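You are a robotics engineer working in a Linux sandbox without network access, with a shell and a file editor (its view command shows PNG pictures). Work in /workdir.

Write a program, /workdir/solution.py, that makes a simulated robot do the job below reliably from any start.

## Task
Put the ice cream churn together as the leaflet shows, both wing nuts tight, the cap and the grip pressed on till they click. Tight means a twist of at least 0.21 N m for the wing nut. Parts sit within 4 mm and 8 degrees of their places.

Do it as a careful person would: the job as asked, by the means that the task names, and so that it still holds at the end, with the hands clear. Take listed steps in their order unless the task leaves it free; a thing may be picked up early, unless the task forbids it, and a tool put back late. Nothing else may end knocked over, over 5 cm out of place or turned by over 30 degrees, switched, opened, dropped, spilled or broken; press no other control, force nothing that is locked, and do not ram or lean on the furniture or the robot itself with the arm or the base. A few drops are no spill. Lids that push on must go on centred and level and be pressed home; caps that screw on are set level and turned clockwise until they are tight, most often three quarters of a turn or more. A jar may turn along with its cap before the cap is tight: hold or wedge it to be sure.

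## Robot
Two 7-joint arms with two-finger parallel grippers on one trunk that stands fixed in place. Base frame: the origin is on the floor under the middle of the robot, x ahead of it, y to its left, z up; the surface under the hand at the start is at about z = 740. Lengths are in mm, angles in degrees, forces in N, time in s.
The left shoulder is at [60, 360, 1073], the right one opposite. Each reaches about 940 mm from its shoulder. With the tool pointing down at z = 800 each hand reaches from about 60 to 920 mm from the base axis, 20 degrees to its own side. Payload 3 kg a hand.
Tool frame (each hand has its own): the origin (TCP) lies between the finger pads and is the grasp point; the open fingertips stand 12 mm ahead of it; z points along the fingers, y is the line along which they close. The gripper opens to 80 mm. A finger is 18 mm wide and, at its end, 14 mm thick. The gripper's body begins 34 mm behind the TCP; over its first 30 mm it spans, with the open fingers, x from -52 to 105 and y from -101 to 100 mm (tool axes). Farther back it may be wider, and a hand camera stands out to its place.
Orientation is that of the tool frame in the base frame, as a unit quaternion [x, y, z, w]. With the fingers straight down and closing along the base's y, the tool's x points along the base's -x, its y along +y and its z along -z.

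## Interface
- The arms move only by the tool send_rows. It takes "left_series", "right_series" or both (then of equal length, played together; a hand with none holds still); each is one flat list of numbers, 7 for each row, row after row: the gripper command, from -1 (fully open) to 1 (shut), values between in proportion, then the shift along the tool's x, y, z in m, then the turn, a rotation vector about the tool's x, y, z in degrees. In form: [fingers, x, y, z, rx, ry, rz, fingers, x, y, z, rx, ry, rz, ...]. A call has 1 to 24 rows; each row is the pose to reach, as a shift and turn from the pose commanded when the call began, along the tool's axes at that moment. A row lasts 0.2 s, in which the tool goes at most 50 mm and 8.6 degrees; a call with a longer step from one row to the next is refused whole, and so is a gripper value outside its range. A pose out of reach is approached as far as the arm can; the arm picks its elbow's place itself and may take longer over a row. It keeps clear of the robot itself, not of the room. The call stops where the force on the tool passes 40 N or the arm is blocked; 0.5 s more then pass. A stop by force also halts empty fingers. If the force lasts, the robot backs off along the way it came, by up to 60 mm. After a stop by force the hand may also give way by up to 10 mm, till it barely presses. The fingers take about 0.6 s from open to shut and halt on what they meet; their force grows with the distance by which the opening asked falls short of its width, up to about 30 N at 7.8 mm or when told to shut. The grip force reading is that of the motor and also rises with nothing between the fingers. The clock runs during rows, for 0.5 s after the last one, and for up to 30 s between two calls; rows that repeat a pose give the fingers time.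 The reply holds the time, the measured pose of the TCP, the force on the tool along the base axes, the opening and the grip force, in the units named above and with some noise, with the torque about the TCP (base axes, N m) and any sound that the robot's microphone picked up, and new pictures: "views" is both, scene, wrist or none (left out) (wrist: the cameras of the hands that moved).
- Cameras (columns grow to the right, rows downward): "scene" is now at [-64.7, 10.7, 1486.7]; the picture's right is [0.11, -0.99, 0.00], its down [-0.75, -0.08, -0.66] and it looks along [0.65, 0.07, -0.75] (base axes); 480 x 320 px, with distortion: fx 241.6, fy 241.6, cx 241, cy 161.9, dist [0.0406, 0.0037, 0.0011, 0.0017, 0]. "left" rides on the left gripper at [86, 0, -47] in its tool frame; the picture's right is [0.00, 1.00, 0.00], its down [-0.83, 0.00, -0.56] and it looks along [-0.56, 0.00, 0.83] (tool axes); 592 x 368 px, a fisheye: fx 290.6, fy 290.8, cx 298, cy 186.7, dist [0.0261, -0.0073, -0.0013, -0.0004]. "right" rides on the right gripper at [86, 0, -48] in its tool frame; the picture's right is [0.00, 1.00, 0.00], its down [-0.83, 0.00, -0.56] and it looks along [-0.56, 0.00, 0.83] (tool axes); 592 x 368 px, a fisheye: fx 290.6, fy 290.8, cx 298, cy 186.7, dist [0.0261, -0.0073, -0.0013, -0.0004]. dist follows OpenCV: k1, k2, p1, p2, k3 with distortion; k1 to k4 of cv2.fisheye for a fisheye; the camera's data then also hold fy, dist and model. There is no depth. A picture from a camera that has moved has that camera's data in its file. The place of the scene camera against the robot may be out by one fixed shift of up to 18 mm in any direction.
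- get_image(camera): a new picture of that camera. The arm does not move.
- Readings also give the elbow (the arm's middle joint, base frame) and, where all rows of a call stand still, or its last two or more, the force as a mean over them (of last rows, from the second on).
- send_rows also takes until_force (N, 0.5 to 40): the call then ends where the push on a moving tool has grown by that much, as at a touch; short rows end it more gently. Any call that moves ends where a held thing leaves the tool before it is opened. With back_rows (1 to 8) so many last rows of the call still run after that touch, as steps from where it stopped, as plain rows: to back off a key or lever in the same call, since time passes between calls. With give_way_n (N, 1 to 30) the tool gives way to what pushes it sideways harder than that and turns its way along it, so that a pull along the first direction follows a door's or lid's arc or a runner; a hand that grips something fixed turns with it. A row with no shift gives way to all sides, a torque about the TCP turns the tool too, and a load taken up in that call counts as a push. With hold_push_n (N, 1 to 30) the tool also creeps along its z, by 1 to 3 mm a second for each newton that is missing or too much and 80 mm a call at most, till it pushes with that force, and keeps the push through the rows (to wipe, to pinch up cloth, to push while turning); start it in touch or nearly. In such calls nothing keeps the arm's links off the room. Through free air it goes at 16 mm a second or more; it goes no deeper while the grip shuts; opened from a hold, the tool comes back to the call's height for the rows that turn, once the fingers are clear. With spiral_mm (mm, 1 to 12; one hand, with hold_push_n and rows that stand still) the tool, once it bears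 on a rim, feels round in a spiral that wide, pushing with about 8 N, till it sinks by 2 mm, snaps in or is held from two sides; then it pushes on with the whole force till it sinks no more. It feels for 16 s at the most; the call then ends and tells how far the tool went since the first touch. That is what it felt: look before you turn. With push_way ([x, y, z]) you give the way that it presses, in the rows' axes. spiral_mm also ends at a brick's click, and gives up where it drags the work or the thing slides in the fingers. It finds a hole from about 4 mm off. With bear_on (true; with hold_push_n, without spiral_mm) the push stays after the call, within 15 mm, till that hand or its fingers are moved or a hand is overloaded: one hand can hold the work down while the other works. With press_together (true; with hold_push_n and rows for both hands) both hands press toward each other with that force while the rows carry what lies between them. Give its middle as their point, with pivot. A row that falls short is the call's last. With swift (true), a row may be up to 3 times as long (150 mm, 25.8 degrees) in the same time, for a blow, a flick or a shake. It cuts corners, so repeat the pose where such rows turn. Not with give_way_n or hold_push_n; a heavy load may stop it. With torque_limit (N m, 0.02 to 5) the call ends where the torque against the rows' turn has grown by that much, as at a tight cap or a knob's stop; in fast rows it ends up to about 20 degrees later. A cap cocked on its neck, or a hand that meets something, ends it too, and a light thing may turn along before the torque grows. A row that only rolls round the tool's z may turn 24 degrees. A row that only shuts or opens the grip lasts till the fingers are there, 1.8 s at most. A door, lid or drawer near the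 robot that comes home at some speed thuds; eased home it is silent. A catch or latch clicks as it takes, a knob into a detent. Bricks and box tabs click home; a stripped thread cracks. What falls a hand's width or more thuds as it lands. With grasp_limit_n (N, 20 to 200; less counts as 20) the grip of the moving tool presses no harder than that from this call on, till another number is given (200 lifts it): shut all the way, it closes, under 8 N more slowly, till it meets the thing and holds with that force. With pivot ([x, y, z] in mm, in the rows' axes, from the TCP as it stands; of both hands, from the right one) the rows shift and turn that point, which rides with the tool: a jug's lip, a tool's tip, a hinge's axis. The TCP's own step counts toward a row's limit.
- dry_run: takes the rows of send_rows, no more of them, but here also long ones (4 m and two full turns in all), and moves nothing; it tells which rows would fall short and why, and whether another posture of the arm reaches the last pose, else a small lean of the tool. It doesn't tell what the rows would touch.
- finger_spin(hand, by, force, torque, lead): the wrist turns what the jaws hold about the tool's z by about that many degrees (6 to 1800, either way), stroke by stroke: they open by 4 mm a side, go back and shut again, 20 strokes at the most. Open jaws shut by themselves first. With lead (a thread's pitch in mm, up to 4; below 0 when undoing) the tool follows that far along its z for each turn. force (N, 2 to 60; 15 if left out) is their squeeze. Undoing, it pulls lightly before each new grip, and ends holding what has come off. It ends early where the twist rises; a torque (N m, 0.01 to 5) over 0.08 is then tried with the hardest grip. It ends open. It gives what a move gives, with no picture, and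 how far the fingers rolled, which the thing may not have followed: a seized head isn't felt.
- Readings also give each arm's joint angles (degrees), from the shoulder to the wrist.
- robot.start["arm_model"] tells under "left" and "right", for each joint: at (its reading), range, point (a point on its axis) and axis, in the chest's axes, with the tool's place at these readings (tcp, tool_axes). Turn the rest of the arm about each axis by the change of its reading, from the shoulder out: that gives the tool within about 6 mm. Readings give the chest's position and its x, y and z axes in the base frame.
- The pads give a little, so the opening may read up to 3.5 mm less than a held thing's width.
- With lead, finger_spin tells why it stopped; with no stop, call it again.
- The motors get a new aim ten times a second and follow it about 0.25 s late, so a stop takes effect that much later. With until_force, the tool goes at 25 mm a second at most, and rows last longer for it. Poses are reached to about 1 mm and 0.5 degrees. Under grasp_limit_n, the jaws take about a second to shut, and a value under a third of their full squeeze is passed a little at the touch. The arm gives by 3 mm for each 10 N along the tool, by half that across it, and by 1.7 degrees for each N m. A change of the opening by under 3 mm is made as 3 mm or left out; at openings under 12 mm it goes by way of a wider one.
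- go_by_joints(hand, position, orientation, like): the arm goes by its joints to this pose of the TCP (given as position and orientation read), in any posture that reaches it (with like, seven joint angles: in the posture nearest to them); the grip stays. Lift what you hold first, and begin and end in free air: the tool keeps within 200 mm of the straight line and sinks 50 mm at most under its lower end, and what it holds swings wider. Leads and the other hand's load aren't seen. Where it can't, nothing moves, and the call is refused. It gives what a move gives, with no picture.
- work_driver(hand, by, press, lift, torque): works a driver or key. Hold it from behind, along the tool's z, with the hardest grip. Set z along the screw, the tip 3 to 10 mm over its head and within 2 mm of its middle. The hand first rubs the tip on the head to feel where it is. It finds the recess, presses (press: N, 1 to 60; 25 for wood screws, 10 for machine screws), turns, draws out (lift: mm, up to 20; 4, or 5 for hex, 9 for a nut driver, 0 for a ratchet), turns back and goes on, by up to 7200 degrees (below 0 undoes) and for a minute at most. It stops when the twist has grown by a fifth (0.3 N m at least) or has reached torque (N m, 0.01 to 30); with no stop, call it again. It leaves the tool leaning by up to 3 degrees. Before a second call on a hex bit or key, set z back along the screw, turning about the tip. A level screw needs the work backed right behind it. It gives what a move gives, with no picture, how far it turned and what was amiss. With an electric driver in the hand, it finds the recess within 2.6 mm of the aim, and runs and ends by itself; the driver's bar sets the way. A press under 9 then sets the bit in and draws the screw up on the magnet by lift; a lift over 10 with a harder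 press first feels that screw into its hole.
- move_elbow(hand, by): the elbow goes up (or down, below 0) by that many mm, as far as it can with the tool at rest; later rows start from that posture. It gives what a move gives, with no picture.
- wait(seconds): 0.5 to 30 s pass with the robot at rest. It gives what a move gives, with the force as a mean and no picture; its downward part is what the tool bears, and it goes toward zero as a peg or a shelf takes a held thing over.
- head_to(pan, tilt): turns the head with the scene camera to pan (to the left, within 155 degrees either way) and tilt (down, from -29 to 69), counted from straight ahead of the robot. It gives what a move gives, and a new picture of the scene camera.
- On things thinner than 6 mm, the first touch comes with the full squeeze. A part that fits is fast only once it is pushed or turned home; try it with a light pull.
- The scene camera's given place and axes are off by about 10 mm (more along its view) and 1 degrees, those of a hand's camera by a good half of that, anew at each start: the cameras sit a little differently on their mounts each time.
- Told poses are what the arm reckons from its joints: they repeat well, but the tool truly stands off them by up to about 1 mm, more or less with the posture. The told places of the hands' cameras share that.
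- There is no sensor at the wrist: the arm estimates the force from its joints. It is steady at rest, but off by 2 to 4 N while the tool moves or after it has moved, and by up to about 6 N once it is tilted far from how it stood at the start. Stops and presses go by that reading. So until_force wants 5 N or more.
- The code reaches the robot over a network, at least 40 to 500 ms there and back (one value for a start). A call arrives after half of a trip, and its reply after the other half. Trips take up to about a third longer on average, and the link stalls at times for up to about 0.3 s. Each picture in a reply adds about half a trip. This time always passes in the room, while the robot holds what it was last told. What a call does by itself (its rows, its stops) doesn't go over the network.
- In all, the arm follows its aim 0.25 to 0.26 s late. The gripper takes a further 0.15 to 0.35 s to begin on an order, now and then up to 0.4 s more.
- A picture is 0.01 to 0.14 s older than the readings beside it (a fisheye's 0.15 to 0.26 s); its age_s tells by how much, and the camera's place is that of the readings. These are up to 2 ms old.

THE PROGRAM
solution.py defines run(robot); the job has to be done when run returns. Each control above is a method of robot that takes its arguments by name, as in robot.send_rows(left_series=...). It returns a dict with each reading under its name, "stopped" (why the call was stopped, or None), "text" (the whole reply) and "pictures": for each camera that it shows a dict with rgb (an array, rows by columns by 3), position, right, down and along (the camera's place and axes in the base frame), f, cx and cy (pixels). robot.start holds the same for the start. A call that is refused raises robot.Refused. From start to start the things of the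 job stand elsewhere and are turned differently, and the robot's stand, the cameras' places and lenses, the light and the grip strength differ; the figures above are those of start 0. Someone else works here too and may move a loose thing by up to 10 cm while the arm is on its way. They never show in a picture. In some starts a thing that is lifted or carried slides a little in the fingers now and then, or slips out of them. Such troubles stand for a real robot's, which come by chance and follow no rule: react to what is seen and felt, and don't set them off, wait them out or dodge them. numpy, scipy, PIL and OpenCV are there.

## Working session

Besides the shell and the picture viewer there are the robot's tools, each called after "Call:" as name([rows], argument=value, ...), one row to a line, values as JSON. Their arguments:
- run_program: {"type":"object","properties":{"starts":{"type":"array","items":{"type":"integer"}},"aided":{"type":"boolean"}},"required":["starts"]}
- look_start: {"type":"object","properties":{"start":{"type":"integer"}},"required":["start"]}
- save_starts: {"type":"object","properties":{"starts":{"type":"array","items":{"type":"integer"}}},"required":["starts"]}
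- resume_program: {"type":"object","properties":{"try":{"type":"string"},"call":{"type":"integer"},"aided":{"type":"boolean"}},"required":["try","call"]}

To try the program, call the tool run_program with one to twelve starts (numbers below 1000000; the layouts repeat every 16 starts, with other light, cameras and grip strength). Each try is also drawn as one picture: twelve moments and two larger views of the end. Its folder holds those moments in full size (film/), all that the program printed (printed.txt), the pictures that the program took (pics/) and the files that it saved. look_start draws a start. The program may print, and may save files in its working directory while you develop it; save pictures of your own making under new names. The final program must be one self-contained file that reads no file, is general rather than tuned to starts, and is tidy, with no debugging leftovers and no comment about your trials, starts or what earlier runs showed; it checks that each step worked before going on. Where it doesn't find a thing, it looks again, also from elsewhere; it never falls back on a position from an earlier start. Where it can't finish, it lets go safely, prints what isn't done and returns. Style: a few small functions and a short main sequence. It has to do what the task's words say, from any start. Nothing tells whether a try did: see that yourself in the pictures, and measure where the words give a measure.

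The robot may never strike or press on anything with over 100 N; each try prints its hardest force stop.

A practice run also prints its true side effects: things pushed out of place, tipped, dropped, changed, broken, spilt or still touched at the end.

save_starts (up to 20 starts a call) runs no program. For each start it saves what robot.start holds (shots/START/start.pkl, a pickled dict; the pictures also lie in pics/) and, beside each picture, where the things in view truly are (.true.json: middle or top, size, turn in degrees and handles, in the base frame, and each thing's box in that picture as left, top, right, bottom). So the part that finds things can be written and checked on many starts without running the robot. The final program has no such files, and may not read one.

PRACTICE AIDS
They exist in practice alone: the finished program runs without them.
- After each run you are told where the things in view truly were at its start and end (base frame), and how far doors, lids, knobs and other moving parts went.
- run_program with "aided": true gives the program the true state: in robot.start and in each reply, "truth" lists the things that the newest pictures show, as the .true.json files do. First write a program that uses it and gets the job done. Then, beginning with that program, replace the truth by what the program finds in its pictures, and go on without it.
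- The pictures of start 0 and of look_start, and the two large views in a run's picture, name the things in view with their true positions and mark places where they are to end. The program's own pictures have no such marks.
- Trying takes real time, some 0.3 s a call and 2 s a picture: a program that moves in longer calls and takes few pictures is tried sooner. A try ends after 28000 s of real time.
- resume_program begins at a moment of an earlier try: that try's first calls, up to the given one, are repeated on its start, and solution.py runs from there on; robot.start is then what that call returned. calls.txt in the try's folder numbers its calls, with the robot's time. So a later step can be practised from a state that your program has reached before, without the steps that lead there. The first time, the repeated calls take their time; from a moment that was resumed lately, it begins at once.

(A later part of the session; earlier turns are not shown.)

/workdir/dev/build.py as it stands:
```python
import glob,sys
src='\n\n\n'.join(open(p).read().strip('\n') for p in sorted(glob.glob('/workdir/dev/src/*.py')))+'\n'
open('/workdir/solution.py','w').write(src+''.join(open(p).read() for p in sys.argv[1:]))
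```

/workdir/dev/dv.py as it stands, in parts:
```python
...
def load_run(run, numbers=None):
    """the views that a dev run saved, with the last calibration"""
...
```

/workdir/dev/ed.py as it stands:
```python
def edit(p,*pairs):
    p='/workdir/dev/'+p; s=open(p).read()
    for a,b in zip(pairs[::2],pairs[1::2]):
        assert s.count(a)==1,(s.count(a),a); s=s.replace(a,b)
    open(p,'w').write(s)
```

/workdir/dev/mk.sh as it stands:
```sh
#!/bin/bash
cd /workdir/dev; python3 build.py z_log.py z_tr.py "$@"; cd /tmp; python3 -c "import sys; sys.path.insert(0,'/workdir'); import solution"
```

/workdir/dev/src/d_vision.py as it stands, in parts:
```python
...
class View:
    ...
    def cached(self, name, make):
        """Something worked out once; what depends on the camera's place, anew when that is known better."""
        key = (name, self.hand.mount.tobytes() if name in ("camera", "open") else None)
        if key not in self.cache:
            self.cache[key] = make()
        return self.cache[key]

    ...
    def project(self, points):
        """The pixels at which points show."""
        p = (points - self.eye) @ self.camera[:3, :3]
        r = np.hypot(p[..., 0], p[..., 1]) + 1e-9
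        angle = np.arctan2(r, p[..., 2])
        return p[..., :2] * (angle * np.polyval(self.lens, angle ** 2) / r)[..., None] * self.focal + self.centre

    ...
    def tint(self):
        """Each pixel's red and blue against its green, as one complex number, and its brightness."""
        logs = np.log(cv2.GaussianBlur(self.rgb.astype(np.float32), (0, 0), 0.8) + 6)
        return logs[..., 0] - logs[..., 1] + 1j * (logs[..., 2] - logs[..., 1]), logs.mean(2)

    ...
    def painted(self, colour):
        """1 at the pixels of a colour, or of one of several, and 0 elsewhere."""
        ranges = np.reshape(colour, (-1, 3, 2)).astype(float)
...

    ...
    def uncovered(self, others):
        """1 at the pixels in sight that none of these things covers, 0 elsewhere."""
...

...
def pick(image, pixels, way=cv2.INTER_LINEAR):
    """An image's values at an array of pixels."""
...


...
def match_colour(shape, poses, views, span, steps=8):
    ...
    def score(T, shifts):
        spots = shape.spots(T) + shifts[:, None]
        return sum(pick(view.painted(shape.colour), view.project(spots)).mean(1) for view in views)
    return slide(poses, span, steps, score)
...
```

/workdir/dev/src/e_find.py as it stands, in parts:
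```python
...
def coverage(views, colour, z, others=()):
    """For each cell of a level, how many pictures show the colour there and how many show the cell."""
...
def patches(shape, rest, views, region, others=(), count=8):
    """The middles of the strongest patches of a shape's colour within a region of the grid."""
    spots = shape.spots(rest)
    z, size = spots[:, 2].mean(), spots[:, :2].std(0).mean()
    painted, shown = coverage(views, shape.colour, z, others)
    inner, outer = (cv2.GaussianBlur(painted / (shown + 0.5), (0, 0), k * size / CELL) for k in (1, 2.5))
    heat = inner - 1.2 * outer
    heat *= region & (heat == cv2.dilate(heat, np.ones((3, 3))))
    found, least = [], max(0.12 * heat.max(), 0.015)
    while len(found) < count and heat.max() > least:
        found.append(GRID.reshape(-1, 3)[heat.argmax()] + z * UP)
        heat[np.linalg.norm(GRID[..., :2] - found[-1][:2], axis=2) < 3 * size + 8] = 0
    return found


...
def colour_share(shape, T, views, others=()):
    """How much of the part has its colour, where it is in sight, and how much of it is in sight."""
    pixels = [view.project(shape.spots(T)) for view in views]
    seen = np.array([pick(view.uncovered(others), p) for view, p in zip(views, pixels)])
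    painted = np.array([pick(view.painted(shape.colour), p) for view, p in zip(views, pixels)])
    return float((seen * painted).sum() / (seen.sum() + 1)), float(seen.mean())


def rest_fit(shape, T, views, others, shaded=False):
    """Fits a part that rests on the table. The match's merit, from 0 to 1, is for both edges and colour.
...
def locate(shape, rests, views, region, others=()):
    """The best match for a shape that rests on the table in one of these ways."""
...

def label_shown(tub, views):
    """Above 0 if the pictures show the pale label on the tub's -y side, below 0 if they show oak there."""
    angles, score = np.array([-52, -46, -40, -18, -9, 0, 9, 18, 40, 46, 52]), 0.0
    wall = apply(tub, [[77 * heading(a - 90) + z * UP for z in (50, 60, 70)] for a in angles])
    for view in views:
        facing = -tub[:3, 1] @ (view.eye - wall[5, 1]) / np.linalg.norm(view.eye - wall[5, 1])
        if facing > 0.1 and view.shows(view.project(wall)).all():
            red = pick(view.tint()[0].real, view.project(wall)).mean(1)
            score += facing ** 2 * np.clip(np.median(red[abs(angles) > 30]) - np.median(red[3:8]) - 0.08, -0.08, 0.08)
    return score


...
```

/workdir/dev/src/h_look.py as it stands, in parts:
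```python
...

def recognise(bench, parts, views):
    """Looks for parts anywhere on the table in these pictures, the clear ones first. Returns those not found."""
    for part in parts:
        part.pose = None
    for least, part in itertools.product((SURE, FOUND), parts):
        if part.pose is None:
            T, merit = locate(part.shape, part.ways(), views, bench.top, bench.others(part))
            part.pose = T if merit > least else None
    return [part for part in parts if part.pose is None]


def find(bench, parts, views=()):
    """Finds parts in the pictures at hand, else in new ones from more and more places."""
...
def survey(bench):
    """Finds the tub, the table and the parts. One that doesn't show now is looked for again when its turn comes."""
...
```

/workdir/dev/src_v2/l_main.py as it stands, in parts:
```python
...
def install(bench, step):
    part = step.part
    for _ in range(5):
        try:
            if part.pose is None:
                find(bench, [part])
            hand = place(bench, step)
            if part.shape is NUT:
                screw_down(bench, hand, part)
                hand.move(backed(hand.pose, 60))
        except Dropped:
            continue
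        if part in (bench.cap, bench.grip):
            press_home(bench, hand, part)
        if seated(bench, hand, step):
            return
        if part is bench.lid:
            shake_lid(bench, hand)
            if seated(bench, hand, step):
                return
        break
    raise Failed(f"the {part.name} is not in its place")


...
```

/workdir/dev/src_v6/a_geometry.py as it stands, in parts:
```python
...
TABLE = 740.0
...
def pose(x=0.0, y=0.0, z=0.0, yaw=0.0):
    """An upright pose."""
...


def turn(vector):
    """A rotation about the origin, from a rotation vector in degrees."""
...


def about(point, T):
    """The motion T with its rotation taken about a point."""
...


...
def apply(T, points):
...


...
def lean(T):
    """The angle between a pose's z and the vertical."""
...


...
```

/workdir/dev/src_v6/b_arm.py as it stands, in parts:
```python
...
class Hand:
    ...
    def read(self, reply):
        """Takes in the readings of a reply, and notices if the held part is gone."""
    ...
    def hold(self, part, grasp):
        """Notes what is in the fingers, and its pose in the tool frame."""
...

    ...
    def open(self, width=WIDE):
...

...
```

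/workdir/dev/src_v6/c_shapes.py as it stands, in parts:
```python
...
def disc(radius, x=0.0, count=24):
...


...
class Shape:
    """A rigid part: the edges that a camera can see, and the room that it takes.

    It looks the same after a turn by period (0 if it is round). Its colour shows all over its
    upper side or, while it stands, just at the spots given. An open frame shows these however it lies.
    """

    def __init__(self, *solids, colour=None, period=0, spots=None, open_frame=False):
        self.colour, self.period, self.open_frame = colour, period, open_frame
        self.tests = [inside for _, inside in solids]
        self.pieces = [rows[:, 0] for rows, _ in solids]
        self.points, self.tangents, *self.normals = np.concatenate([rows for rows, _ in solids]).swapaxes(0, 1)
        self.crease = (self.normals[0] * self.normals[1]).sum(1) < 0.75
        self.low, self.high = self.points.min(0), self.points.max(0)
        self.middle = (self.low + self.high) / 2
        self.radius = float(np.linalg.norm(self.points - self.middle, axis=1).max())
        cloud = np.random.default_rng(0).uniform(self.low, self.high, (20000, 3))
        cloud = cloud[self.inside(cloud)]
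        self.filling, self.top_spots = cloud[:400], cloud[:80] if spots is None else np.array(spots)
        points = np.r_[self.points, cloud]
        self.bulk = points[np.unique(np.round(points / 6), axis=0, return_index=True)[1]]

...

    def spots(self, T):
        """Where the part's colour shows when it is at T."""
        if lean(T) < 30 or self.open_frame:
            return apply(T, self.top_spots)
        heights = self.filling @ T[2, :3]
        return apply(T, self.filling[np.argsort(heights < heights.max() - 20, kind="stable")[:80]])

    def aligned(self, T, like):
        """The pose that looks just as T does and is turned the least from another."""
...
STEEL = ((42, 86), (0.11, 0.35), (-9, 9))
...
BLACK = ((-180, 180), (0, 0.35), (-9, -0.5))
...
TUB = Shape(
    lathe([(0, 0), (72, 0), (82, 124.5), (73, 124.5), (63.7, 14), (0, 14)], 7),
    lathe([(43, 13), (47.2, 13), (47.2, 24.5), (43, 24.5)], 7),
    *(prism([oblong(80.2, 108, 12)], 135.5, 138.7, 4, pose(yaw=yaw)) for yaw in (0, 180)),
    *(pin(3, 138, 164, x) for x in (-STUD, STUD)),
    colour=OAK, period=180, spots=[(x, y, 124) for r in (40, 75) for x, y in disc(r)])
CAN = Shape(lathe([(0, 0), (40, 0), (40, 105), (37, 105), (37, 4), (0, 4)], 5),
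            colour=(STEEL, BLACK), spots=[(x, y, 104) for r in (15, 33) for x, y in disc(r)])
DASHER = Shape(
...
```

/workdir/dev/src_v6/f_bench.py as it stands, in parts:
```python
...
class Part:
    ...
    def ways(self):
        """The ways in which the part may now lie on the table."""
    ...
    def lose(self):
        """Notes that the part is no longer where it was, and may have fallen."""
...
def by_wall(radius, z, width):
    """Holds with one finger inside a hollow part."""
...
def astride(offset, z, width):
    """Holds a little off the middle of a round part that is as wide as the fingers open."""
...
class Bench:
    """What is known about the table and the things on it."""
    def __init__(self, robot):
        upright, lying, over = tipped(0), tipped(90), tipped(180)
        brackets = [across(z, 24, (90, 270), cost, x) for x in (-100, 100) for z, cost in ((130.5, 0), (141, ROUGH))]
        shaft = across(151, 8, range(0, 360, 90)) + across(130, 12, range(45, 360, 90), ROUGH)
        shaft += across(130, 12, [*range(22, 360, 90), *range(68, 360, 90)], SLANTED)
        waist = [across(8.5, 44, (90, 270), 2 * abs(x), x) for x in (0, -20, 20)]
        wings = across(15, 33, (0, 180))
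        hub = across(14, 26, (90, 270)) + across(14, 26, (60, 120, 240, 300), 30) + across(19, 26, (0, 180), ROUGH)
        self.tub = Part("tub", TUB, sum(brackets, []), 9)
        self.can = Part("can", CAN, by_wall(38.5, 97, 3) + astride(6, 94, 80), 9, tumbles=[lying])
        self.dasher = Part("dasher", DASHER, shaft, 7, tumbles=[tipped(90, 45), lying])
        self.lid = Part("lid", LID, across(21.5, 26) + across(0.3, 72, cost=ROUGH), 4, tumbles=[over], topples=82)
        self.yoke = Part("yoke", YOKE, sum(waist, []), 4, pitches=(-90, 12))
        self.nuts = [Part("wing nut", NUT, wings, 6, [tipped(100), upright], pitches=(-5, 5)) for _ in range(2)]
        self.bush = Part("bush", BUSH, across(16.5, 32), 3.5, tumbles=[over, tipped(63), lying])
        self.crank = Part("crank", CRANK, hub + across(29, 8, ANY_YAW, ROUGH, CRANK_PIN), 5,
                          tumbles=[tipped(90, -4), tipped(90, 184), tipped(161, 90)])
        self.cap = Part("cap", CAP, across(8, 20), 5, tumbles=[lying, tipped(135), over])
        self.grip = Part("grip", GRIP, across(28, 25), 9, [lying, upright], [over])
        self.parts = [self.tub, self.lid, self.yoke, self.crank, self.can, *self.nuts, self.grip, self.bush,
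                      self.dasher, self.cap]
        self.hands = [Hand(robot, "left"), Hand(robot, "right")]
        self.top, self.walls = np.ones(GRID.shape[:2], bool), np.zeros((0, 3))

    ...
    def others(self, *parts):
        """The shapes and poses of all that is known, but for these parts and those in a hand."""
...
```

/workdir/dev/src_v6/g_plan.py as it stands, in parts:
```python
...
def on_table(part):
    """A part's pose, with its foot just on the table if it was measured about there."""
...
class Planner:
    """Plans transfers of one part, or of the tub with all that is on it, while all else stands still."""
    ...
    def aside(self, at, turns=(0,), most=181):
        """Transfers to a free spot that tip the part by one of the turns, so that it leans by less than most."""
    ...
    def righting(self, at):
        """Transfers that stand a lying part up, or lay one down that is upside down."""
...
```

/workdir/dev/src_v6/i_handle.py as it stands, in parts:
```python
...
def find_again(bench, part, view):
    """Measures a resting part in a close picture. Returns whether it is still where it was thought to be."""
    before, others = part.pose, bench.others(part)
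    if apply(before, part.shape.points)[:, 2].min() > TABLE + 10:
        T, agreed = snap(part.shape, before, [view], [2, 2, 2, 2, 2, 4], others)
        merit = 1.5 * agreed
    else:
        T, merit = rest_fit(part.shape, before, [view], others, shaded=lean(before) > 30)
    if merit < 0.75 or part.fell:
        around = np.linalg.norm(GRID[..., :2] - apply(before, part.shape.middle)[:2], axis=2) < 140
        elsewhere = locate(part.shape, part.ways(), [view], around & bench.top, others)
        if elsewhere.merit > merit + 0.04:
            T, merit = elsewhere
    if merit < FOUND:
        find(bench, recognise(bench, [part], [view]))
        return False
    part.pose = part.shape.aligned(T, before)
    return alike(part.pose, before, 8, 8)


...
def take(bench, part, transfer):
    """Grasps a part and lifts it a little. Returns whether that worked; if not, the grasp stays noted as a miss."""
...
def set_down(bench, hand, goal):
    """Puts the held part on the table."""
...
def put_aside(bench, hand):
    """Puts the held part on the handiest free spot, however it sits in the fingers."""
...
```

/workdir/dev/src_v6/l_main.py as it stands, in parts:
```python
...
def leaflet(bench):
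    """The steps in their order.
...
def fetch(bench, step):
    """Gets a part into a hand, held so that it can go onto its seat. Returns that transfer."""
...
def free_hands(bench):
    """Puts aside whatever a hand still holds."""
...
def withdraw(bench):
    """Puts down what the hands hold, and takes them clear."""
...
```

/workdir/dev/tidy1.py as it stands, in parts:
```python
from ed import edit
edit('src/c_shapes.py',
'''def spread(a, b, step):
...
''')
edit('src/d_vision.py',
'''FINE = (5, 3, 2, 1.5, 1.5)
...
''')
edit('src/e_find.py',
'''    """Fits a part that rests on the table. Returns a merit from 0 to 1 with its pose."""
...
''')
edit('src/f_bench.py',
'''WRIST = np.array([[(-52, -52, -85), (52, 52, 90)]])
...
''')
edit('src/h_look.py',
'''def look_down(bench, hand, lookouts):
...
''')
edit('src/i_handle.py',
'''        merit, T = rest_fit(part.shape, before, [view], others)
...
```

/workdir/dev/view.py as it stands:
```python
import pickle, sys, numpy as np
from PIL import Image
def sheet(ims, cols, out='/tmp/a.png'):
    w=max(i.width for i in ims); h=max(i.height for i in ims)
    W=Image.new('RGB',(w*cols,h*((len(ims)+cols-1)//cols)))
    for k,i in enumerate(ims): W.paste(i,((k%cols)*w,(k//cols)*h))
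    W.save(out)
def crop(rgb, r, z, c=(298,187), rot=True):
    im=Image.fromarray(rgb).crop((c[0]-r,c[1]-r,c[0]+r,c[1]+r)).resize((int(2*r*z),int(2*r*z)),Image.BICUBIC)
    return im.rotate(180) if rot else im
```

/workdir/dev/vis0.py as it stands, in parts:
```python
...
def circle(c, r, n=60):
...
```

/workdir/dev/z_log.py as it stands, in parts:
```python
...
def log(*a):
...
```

Call:
run_program(starts=[1,106,4,12,15])

```text
start 1: the program ran to its end; ended at 258 s after 90 calls; force stops 0; side effects: none; picture: runs/059_start1/film.png
truly, at the start (base frame, mm): churn tub middle [626.0, 102.0, 822.0], turned -90.0 degrees; cream can middle [689.0, 321.0, 792.0], turned -168.0 degrees; churn dasher middle [775.0, 468.0, 824.0], turned -63.0 degrees; can lid middle [525.0, 304.0, 752.0], turned 95.0 degrees; churn yoke middle [502.0, -129.0, 746.0], turned -45.0 degrees; bearing bush middle [475.0, 156.0, 750.0], turned -13.0 degrees; churn crank middle [614.0, -287.0, 759.0], turned -11.0 degrees; wing nut middle [766.0, -139.0, 746.0], turned 83.0 degrees; wing nut middle [715.0, -74.0, 746.0], turned 106.0 degrees; shaft cap middle [727.0, -225.0, 748.0], turned -30.0 degrees; crank grip middle [870.0, -275.0, 752.0], turned 155.0 degrees; leaflet middle [904.0, 175.0, 873.0], turned -86.0 degrees
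truly, at the end (base frame, mm): churn tub middle [626.0, 102.0, 822.0], turned -90.0 degrees; cream can middle [546.0, 568.0, 792.0], turned 104.0 degrees; churn dasher middle [775.0, 468.0, 824.0], turned -63.0 degrees; can lid middle [525.0, 304.0, 752.0], turned 95.0 degrees; churn yoke middle [502.0, -129.0, 746.0], turned -45.0 degrees; bearing bush middle [475.0, 156.0, 750.0], turned -13.0 degrees; churn crank middle [614.0, -287.0, 759.0], turned -11.0 degrees; wing nut middle [766.0, -139.0, 746.0], turned 83.0 degrees; wing nut middle [715.0, -74.0, 746.0], turned 106.0 degrees; shaft cap middle [727.0, -225.0, 748.0], turned -30.0 degrees; crank grip middle [870.0, -275.0, 752.0], turned 155.0 degrees

start 106: the program ran to its end; ended at 232 s after 83 calls; force stops 0; side effects: none; picture: runs/059_start106/film.png
truly, at the start (base frame, mm): churn tub middle [619.0, 113.0, 822.0], turned -81.0 degrees; cream can middle [779.0, 7.0, 792.0], turned 100.0 degrees; churn dasher middle [769.0, 345.0, 824.0], turned 71.0 degrees; can lid middle [456.0, 266.0, 752.0], turned 85.0 degrees; churn yoke middle [456.0, -108.0, 746.0], turned 95.0 degrees; bearing bush middle [800.0, 170.0, 750.0], turned 42.0 degrees; churn crank middle [463.0, 69.0, 759.0], turned -7.0 degrees; wing nut middle [671.0, -199.0, 746.0], turned 69.0 degrees; wing nut middle [558.0, -84.0, 746.0], turned -94.0 degrees; crank grip middle [810.0, -158.0, 752.0], turned 119.0 degrees
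truly, at the end (base frame, mm): churn tub middle [619.0, 113.0, 822.0], turned -81.0 degrees; cream can middle [817.0, -340.0, 792.0], turned 77.0 degrees; churn dasher middle [769.0, 345.0, 824.0], turned 71.0 degrees; can lid middle [456.0, 266.0, 752.0], turned 85.0 degrees; churn yoke middle [456.0, -108.0, 746.0], turned 95.0 degrees; bearing bush middle [800.0, 170.0, 750.0], turned 42.0 degrees; churn crank middle [463.0, 69.0, 759.0], turned -7.0 degrees; wing nut middle [671.0, -199.0, 746.0], turned 69.0 degrees; wing nut middle [558.0, -84.0, 746.0], turned -94.0 degrees; shaft cap middle [747.0, 145.0, 748.0], turned 47.0 degrees; crank grip middle [810.0, -158.0, 752.0], turned 119.0 degrees

start 4: the program ran to its end; ended at 296 s after 103 calls; force stops 0; side effects: none; picture: runs/059_start4/film.png
truly, at the start (base frame, mm): churn tub middle [560.0, 18.0, 822.0], turned -115.0 degrees; cream can middle [923.0, 301.0, 792.0], turned 103.0 degrees; churn dasher middle [805.0, 345.0, 824.0], turned 84.0 degrees; can lid middle [587.0, 355.0, 752.0], turned -158.0 degrees; churn yoke middle [554.0, -264.0, 746.0], turned 88.0 degrees; bearing bush middle [708.0, 205.0, 750.0], turned 32.0 degrees; churn crank middle [746.0, 110.0, 759.0], turned 113.0 degrees; wing nut middle [771.0, -367.0, 746.0], turned -66.0 degrees; wing nut middle [609.0, -365.0, 746.0], turned -89.0 degrees; shaft cap middle [672.0, -223.0, 748.0], turned -47.0 degrees; crank grip middle [849.0, -73.0, 752.0], turned -108.0 degrees
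truly, at the end (base frame, mm): churn tub middle [560.0, 18.0, 822.0], turned -115.0 degrees; cream can middle [718.0, 471.0, 792.0], turned 116.0 degrees; churn dasher middle [793.0, 346.0, 824.0], turned 87.0 degrees; can lid middle [587.0, 355.0, 752.0], turned -158.0 degrees; churn yoke middle [554.0, -264.0, 746.0], turned 88.0 degrees; bearing bush middle [708.0, 205.0, 750.0], turned 32.0 degrees; churn crank middle [746.0, 110.0, 759.0], turned 113.0 degrees; wing nut middle [771.0, -367.0, 746.0], turned -66.0 degrees; wing nut middle [609.0, -365.0, 746.0], turned -89.0 degrees; shaft cap middle [672.0, -223.0, 748.0], turned -47.0 degrees; crank grip middle [849.0, -73.0, 752.0], turned -108.0 degrees

start 12: the program ran to its end; ended at 410 s after 139 calls; force stops 0; side effects: none; picture: runs/059_start12/film.png
truly, at the start (base frame, mm): churn tub middle [671.0, 53.0, 822.0], turned -92.0 degrees; cream can middle [718.0, 271.0, 792.0], turned -116.0 degrees; churn dasher middle [714.0, 408.0, 824.0], turned 169.0 degrees; can lid middle [472.0, 338.0, 752.0], turned 79.0 degrees; churn yoke middle [817.0, -258.0, 746.0], turned -147.0 degrees; bearing bush middle [573.0, 245.0, 750.0], turned 95.0 degrees; churn crank middle [451.0, -120.0, 759.0], turned -13.0 degrees; wing nut middle [421.0, -49.0, 746.0], turned 9.0 degrees; wing nut middle [711.0, -107.0, 746.0], turned -39.0 degrees; shaft cap middle [594.0, -322.0, 748.0], turned -60.0 degrees; crank grip middle [545.0, -129.0, 752.0], turned 8.0 degrees
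truly, at the end (base frame, mm): churn tub middle [671.0, 53.0, 822.0], turned -92.0 degrees; cream can middle [648.0, -220.0, 792.0], turned 54.0 degrees; churn dasher middle [714.0, 408.0, 824.0], turned 169.0 degrees; can lid middle [472.0, 338.0, 752.0], turned 79.0 degrees; churn yoke middle [817.0, -258.0, 746.0], turned -147.0 degrees; bearing bush middle [573.0, 245.0, 750.0], turned 95.0 degrees; churn crank middle [451.0, -120.0, 759.0], turned -13.0 degrees; wing nut middle [421.0, -49.0, 746.0], turned 9.0 degrees; wing nut middle [711.0, -107.0, 746.0], turned -39.0 degrees; shaft cap middle [594.0, -322.0, 748.0], turned -60.0 degrees; crank grip middle [545.0, -129.0, 752.0], turned 8.0 degrees

start 15: the program ran to its end; ended at 153 s after 44 calls; force stops 0; side effects: none; picture: runs/059_start15/film.png
truly, at the start (base frame, mm): churn tub middle [621.0, 193.0, 822.0], turned -5.0 degrees; cream can middle [842.0, 359.0, 792.0], turned 92.0 degrees; churn dasher middle [877.0, 497.0, 824.0], turned 132.0 degrees; can lid middle [547.0, 382.0, 752.0], turned -169.0 degrees; churn yoke middle [436.0, 5.0, 746.0], turned -83.0 degrees; bearing bush middle [727.0, 321.0, 750.0], turned 165.0 degrees; churn crank middle [717.0, -146.0, 759.0], turned 130.0 degrees; wing nut middle [678.0, -254.0, 746.0], turned 133.0 degrees; wing nut middle [681.0, 25.0, 746.0], turned 40.0 degrees; shaft cap middle [586.0, 11.0, 748.0], turned 149.0 degrees; crank grip middle [682.0, -48.0, 752.0], turned 172.0 degrees
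truly, at the end (base frame, mm): churn tub middle [621.0, 193.0, 822.0], turned -5.0 degrees; cream can middle [767.0, 421.0, 792.0], turned 92.0 degrees; churn dasher middle [877.0, 497.0, 824.0], turned 132.0 degrees; can lid middle [547.0, 382.0, 752.0], turned -169.0 degrees; churn yoke middle [436.0, 5.0, 746.0], turned -83.0 degrees; churn crank middle [717.0, -146.0, 759.0], turned 130.0 degrees; wing nut middle [678.0, -254.0, 746.0], turned 133.0 degrees; wing nut middle [681.0, 25.0, 746.0], turned 40.0 degrees; shaft cap middle [586.0, 11.0, 748.0], turned 149.0 degrees; crank grip middle [682.0, -48.0, 752.0], turned 172.0 degrees
```

```bash
cd /workdir/runs; for s in 1 106 4 12 15; do echo "== $s"; grep -E "TRUE|STOOD|OVER|TROUBLE|take|find_again" 059_start$s/log.txt | cut -c1-130; done
```

```text
== 1
111 #34 v14 find_again can -> True <688.9 320.7 740.2 y-1.7 l0.0>
121 #40 v16 take can -> True w 79.80
158 #57 v21 TRUE <472.1 500.5 779.9 y60.5 l90.0> [ 0.9 -0.5 -0. ] 0.66
168 #60 v22 find_again can -> True <471.9 500.6 779.8 y60.3 l90.0>
179 #67 v25 take can -> True w 4.80
192 #73 v26 STOOD <600.0 476.0 740.0 y15.0 l0.0>
230 #76 v27 find_again can -> True <600.3 475.2 739.5 y15.0 l0.0>
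240 #82 v29 take can -> True w 79.40
247 #84 v29 TROUBLE Slipped('the can slipped out of the fingers')
== 106
104 #35 v14 find_again can -> True <778.7 7.1 739.8 y-2.5 l0.0>
114 #41 v16 take can -> True w 78.50
160 #60 v21 TRUE <669.7 -458.2 779.6 y-0.4 l90.0> [ 0.  1. -0.] 0.63
167 #62 v22 find_again can -> True <670.9 -458.0 779.2 y-0.0 l90.0>
178 #69 v25 take can -> True w 4.80
192 #76 v26 STOOD <816.0 -340.0 740.0 y-30.0 l0.0>
222 #78 v27 find_again can -> False <339.3 3.9 780.0 y123.4 l90.0>
222 #78 v27 take can -> False w 79.90
== 4
151 #47 v18 find_again can -> True <923.1 300.9 739.6 y3.8 l0.0>
161 #53 v20 take can -> True w 78.50
208 #76 v25 TRUE <720.4 511.4 779.6 y-179.2 l90.0> [ 0. -1. -0.] 0.67
218 #79 v26 find_again can -> True <719.5 512.4 779.2 y-179.5 l90.0>
228 #85 v28 take can -> True w 78.50
247 #92 v29 STOOD <711.0 460.4 740.0 y14.6 l0.0>
284 #96 v30 find_again can -> False <717.9 471.4 739.3 y14.6 l0.0>
284 #96 v30 take can -> False w 79.90
== 12
122 #35 v14 find_again can -> True <717.3 272.7 739.1 y0.4 l0.0>
134 #41 v16 take can -> True w 79.50
184 #60 v21 TRUE <566.0 429.9 779.8 y150.8 l90.0> [ 0.5  0.9 -0. ] 0.73
197 #64 v22 find_again can -> True <565.1 429.7 779.3 y150.8 l90.0>
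210 #71 v25 take can -> True w 4.60
231 #78 v26 STOOD <576.0 476.0 740.0 y30.0 l0.0>
261 #80 v27 find_again can -> True <575.9 475.1 739.4 y30.0 l0.0>
273 #86 v29 take can -> True w 79.50
319 #103 v34 TRUE <468.2 119.7 779.1 y0.4 l90.0> [ 0. -1. -0.] 0.75
328 #106 v35 find_again can -> True <469.1 12.6 779.4 y-179.4 l90.0>
340 #112 v37 take can -> True w 78.60
361 #120 v38 STOOD <648.0 -220.0 740.0 y-135.0 l0.0>
402 #134 v43 OVER <648.0 -220.0 740.0 y-135.0 l0.0>
== 15
112 #33 v14 find_again can -> True <841.5 361.6 739.5 y0.4 l0.0>
117 #36 v15 take can -> False w 80.00
144 #39 v16 find_again can -> False <432.9 7.4 740.4 y-1.5 l0.0>
144 #39 v16 take can -> False w 80.00
```

```bash
cd /workdir/dev && cat > t_ends.py <<'E'
from dv import *
def flipped(T): return about(apply(T, CAN.middle), turn(180 * T[:3, 0])) @ T
CASES = []
for run, k, more in (('059_start1', 21, [22]), ('059_start106', 21, [22]), ('059_start4', 25, [26]), ('059_start12', 21, [22]), ('059_start12', 34, [35])):
    CASES.append((run, pickle.load(open(f'/workdir/runs/{run}/can_{k:03d}.pkl', 'rb')), [k - 3, k - 2, k - 1, k] + more))
V, H, b = load_run('058_start108', [67]); CASES.append(('058_start108', flipped(V[67].poses[4]), [21, 22, 35, 33, 62]))
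CASES.append(('059_start12', flipped(pose(648, -220, 740)), [39, 41, 42, 43]))
CASES.append(('058_start108', flipped(pose(551.6, 114.8, 740)), [70, 73]))
CASES.append(('059_start106', pose(816, -340, 740), [27]))
CASES.append(('059_start15', pose(767, 421, 740), [15, 16]))
if __name__ == '__main__':
    tiles = []
    for run, T, ks in CASES:
        V, H, b = load_run(run, ks)
        for k in ks:
            v = V[k]; uv = v.project(apply(T, CAN.points)); lo = np.clip(uv.min(0) - 12, 0, [580, 356]).astype(int); hi = np.clip(uv.max(0) + 12, lo + 10, [592, 368]).astype(int)
            im = v.rgb[lo[1]:hi[1], lo[0]:hi[0]]; s = 170 / max(im.shape[:2]); im = cv2.resize(im, None, fx=s, fy=s)
            p = (v.project(apply(T, [0, 0, 105.])) - lo) * s; cv2.circle(im, (int(p[0]), int(p[1])), 2, (255, 0, 255), -1)
            tiles.append(Image.fromarray(im).rotate(180))
    W = 10; im = Image.new('RGB', (172 * W, 172 * ((len(tiles) + W - 1) // W)))
    for i, t in enumerate(tiles): im.paste(t, (172 * (i % W), 172 * (i // W)))
    im.save('/tmp/a.png')
E
python3 t_ends.py
```

```text
(no output)
```

View /tmp/a.png

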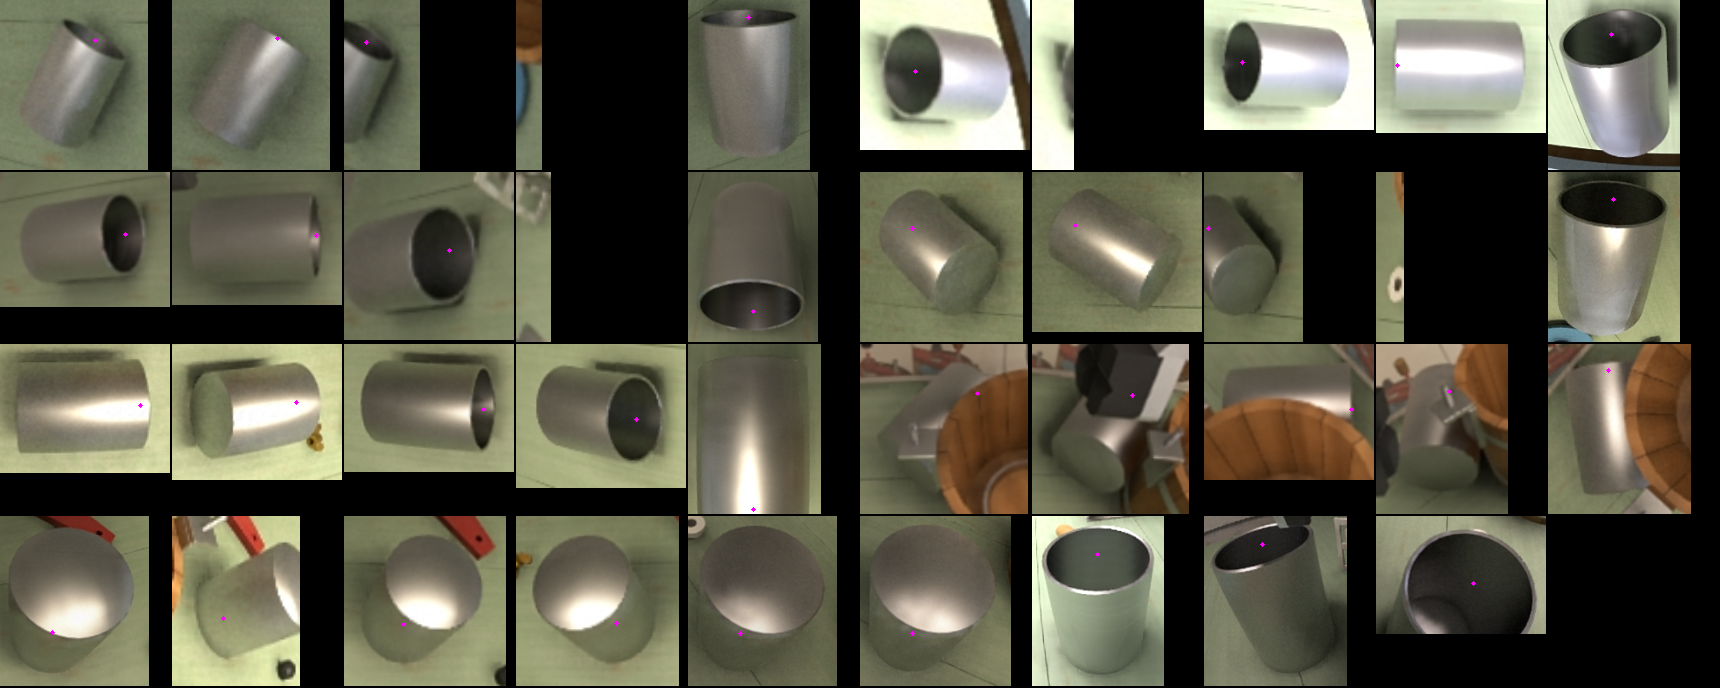

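```bash
cd /workdir/dev && cat > /tmp/t.py <<'E'
import sys; sys.path.insert(0, '/workdir/dev')
from t_ends import *
import re
def ends(T, v, others):
    out = []
    for name, z, sgn in (('M', 104, 1), ('B', 0, -1)):
        pts = apply(T, [(x, y, z) for r in (10, 25) for x, y in disc(r)]); to = v.eye - pts.mean(0); facing = sgn * T[:3, 2] @ to / np.linalg.norm(to)
        px = v.project(pts); ok = pick(v.uncovered(others), px, cv2.INTER_NEAREST) > 0
        if facing > 0.15 and ok.mean() > 0.3:
            c = pick(v.cached('colours', v.colours), px, cv2.INTER_NEAREST)[ok]; out.append('%s f%.1f %.2f' % (name, facing, np.median(c[:, 2])))
    return out
for run, T, ks in CASES:
    V, H, b = load_run(run, ks); print(run, round(lean(T)), sum((ends(T, V[k], [(TUB, V[k].poses[0])]) for k in ks), []))
res = []
for d in sorted(glob.glob('/workdir/runs/05[028]_start*')):
    L = open(d + '/log.txt').read(); m = re.search(r'v(\d+) find_again can -> True', L)
    if not m: continue
    k = int(m.group(1)); V, H, b = load_run(os.path.basename(d), [k]); v = V[k]; T = v.poses[4]
    e = ends(T, v, []); res.append((float(e[0].split()[-1]), round(rest_fit(CAN, T, [v], []).merit, 2), os.path.basename(d)))
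print(sorted(res)[::-1][:8], np.median([r[0] for r in res]), sorted(r[1] for r in res)[:6])
E
python3 /tmp/t.py
```

```text
059_start1 90 ['M f0.2 -0.19', 'M f0.3 -0.71', 'M f0.2 -0.28']
059_start106 90 ['M f0.7 -0.86', 'M f0.5 -1.47', 'M f0.5 -0.54']
059_start4 90 ['M f0.6 -0.98', 'M f0.7 -0.88', 'M f0.5 -0.34']
059_start12 90 ['B f0.6 -0.14', 'B f0.2 -0.24', 'B f0.7 -0.14', 'M f0.4 -0.49']
059_start12 90 ['B f0.5 -0.29', 'M f0.3 -0.75', 'M f0.7 -1.03']
058_start108 90 ['B f0.2 -0.29', 'B f0.6 -0.11', 'B f0.6 -0.18']
059_start12 180 ['B f0.8 0.06', 'B f0.9 0.03', 'B f0.9 0.04']
058_start108 180 ['B f0.8 -0.16', 'B f0.8 0.11']
059_start106 0 ['M f0.6 -0.13']
059_start15 0 ['M f0.3 -0.75', 'M f0.8 -0.07']
[(-0.5, 0.75, '052_start80'), (-0.57, 0.72, '058_start111'), (-0.57, 0.7, '052_start90'), (-0.59, 0.7, '050_start74'), (-0.62, 0.66, '050_start78'), (-0.63, 0.7, '050_start2020'), (-0.65, 0.72, '058_start106'), (-0.66, 0.79, '050_start89')] -0.91 [0.65, 0.66, 0.7, 0.7, 0.7, 0.7]
```

```bash
cd /workdir/dev && python3 - <<'E'
s = open('/tmp/t.py').read()
s = s.replace("""c = pick(v.cached('colours', v.colours), px, cv2.INTER_NEAREST)[ok]; out.append('%s f%.1f %.2f' % (name, facing, np.median(c[:, 2])))""",
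"""light = v.tint()[1]; ring = v.project(np.array([(x, y, TABLE) for x, y in disc(95)]) + apply(T, CAN.middle) * [1, 1, 0]); seen = pick(v.uncovered([*others, (CAN, T)]), ring, cv2.INTER_NEAREST) > 0; out.append('%s f%.1f %.2f' % (name, facing, np.median(pick(light, px)[ok]) - np.median(pick(light, ring)[seen])))""")
open('/tmp/t.py', 'w').write(s)
E
python3 /tmp/t.py
```

```text
059_start1 90 ['M f0.2 -0.29', 'M f0.3 -0.91', 'M f0.2 -0.46']
059_start106 90 ['M f0.7 -1.41', 'M f0.5 -1.75', 'M f0.5 -1.37']
059_start4 90 ['M f0.6 -1.14', 'M f0.7 -1.06', 'M f0.5 -0.61']
059_start12 90 ['B f0.6 -0.26', 'B f0.2 -0.28', 'B f0.7 -0.24', 'M f0.4 -1.84']
059_start12 90 ['B f0.5 -0.52', 'M f0.3 -0.89', 'M f0.7 -1.27']
058_start108 90 ['B f0.2 -0.36', 'B f0.6 -0.35', 'B f0.6 -0.39']
059_start12 180 ['B f0.8 -0.30', 'B f0.9 -0.25', 'B f0.9 -0.27']
058_start108 180 ['B f0.8 -0.25', 'B f0.8 -0.20']
059_start106 0 ['M f0.6 -0.82']
059_start15 0 ['M f0.3 -1.01', 'M f0.8 -0.99']
[(-0.48, 0.84, '052_start84'), (-0.59, 0.7, '050_start2020'), (-0.69, 0.66, '050_start78'), (-0.8, 0.72, '058_start106'), (-0.84, 0.77, '050_start75'), (-0.85, 0.75, '058_start112'), (-0.88, 0.71, '058_start110'), (-0.89, 0.79, '050_start89')] -1.0 [0.65, 0.66, 0.7, 0.7, 0.7, 0.7]
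```

```bash
cd /workdir/dev && sed -i 's/np.median(pick(light, px)\[ok\])/np.percentile(pick(light, px)[ok], 15)/' /tmp/t.py && python3 /tmp/t.py
```

```text
059_start1 90 ['M f0.2 -0.74', 'M f0.3 -0.99', 'M f0.2 -0.72']
059_start106 90 ['M f0.7 -1.64', 'M f0.5 -1.88', 'M f0.5 -1.73']
059_start4 90 ['M f0.6 -1.44', 'M f0.7 -1.25', 'M f0.5 -0.85']
059_start12 90 ['B f0.6 -0.35', 'B f0.2 -0.32', 'B f0.7 -0.33', 'M f0.4 -2.06']
059_start12 90 ['B f0.5 -0.62', 'M f0.3 -1.19', 'M f0.7 -1.34']
058_start108 90 ['B f0.2 -0.39', 'B f0.6 -0.46', 'B f0.6 -0.53']
059_start12 180 ['B f0.8 -0.47', 'B f0.9 -0.48', 'B f0.9 -0.51']
058_start108 180 ['B f0.8 -0.35', 'B f0.8 -0.26']
059_start106 0 ['M f0.6 -0.96']
059_start15 0 ['M f0.3 -1.13', 'M f0.8 -1.24']
[(-0.8, 0.7, '050_start2020'), (-0.84, 0.84, '052_start84'), (-1.03, 0.66, '050_start78'), (-1.05, 0.84, '058_start103'), (-1.06, 0.87, '058_start109'), (-1.08, 0.79, '050_start1005'), (-1.12, 0.75, '058_start112'), (-1.14, 0.77, '050_start75')] -1.22 [0.65, 0.66, 0.7, 0.7, 0.7, 0.7]
```

```bash
cd /workdir/dev && cat > /tmp/p.py <<'E'
import sys; sys.path.insert(0, '/workdir/dev')
from ed import edit
edit('src/c_shapes.py', '''An open frame shows these however it lies.
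''', '''An open frame shows these however it lies.
    One that is hollow shows its dark inside there as well.
''', '''spots=None, open_frame=False):
        self.colour, self.period, self.open_frame = colour, period, open_frame
''', '''spots=None, open_frame=False, hollow=False):
        self.paint, self.period, self.open_frame, self.hollow = colour, period, open_frame, hollow
''', '''    def spots(self, T):
''', '''    def colour(self, T):
        """The colours that the part shows from above when it is at T."""
        return (self.paint, BLACK) if self.hollow and lean(T) < 30 else self.paint

    def spots(self, T):
''', '''            colour=(STEEL, BLACK), spots=''', '''            colour=STEEL, hollow=True, spots=''')
edit('src/d_vision.py', "view.painted(shape.colour)", "view.painted(shape.colour(T))")
edit('src/e_find.py', "coverage(views, shape.colour, z, others)", "coverage(views, shape.colour(rest), z, others)", "view.painted(shape.colour), p)", "view.painted(shape.colour(T)), p)",
'''def label_shown(tub, views):''', '''def mouth_shown(can, views, others):
    """Above 0 if the pictures show the can's dark inside at the end where this pose has its mouth, else below 0."""
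    def brightness(view, points):
        pixels = view.project(points)
        return pick(view.tint()[1], pixels)[pick(view.uncovered(others), pixels) > 0]

    around, score = apply(can, CAN.middle) * [1, 1, 0] + [(x, y, TABLE) for x, y in disc(95)], 0.0
    for view, (z, way) in itertools.product(views, ((104, 1), (0, -1))):
        end = apply(can, [(x, y, z) for r in (10, 25) for x, y in disc(r)])
        facing = way * can[:3, 2] @ (view.eye - end[0]) / np.linalg.norm(view.eye - end[0])
        inner, outer = brightness(view, end), brightness(view, around)
        if facing > 0.2 and len(inner) > 20 and len(outer) > 5:
            score += way * facing * (np.median(outer) - np.percentile(inner, 15) - 0.68)
    return score


def label_shown(tub, views):''')
edit('src/h_look.py', '''def recognise(bench, parts, views):''', '''def note_pose(bench, part, T, views):
    """Notes where a part was seen. A can that fell has the same outline either way round, so its ends are checked."""
    reverse = part is bench.can and part.fell and mouth_shown(T, views, bench.others(part)) < 0
    part.pose = T @ pose(z=CAN.high[2]) @ turn([180, 0, 0]) if reverse else T


def recognise(bench, parts, views):''', '''            part.pose = T if merit > least else None
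''', '''            if merit > least:
                note_pose(bench, part, T, views)
''')
edit('src/i_handle.py', "find(bench, recognise(bench, [part], [view]))", "find(bench, [part])", "    part.pose = part.shape.aligned(T, before)\n", "    note_pose(bench, part, part.shape.aligned(T, before), [view])\n")
edit('src/f_bench.py', "by_wall(38.5, 97, 3) + astride(6, 94, 80), 9, tumbles=[lying])", "by_wall(38.5, 97, 3) + astride(6, 94, 80) + astride(6, 11, 80), 9, tumbles=[lying])")
E
python3 /tmp/p.py; python3 lint.py; cat > t_can3.py <<'E'
from t_ends import *
CASES = CASES[:5] + [('058_start108', CASES[5][1], [21, 22, 23, 24]), ('058_start108', CASES[5][1], list(range(28, 42))), ('059_start12', CASES[6][1], [40, 41, 42, 43])]
for run, T, ks in CASES:
    if len(ks) == 5: ks = ks[:4]
    V, H, b = load_run(run, ks); views = list(V.values())
    for p, X in zip(b.parts, views[-1].poses): p.pose = X
    b.top = pickle.load(open(f'/workdir/runs/{run}/cp_survey.pkl', 'rb'))['top']; b.can.fell = True
    m = locate(CAN, b.can.ways(), views, b.top, b.others(b.can)); recognise(b, [b.can], views); X = b.can.pose
    print(run, '%.2f' % m.merit, None if X is None else ('off %.0f' % np.linalg.norm(apply(X, CAN.middle) - apply(T, CAN.middle)), 'dir %.2f' % (X[:3, 2] @ T[:3, 2]), 'score %.2f' % mouth_shown(X, views, b.others(b.can))))
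E
python3 t_can3.py
```

```text
long fit 28
2072 lines []
059_start1 0.65 ('off 0', 'dir 1.00', 'score 0.13')
059_start106 0.63 ('off 1', 'dir 1.00', 'score 1.28')
059_start4 0.70 ('off 1', 'dir 1.00', 'score 0.77')
059_start12 0.70 ('off 0', 'dir 1.00', 'score 0.59')
059_start12 0.65 ('off 0', 'dir 1.00', 'score 0.58')
058_start108 0.38 None
058_start108 0.65 ('off 1', 'dir 1.00', 'score 0.33')
059_start12 0.79 ('off 2', 'dir 1.00', 'score 0.56')
```

```bash
cd /workdir/dev && cat > e28.py <<'E'
def run(robot):
    global mouth_shown
    b = Bench(robot); survey(b); steps = {s.part: s for s in leaflet(b)}; part = b.can; real = mouth_shown
    rng = np.random.default_rng(int(b.tub.pose[0, 3] * 100))
    for k in range(2):
        try:
            for _ in range(4):
                P = Planner(b, part); trs = list(itertools.islice((t for t in P.aside(on_table(part), [-90, 90]) if t.hold.width == 80), 40))
                tr = trs[rng.integers(len(trs))]
                if take(b, part, tr): set_down(b, tr.hand, tr.goal); break
            if k:
                mouth_shown = lambda *a: 1
                part.pose = about(apply(part.pose, CAN.middle), pose(yaw=180)) @ part.pose; part.fell = False
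                for _ in range(3):
                    tr = next(Planner(b, part).righting(on_table(part)))
                    if take(b, part, tr): set_down(b, tr.hand, tr.goal); break
                mouth_shown = real
            part.lose(); find(b, [part]); log('TUMBLED', part, part.pose, part.pose[2, :3])
            tr = fetch(b, steps[part]); log('RECOVERED', part, part.pose, tr.hand.width); put_aside(b, tr.hand)
        except (Failed, StopIteration, ValueError) as e:
            log('NOT RECOVERED', repr(e)); mouth_shown = real; free_hands(b); find(b, [part])
    withdraw(b)
E
./mk.sh e28.py
```

```text
(no output)
```

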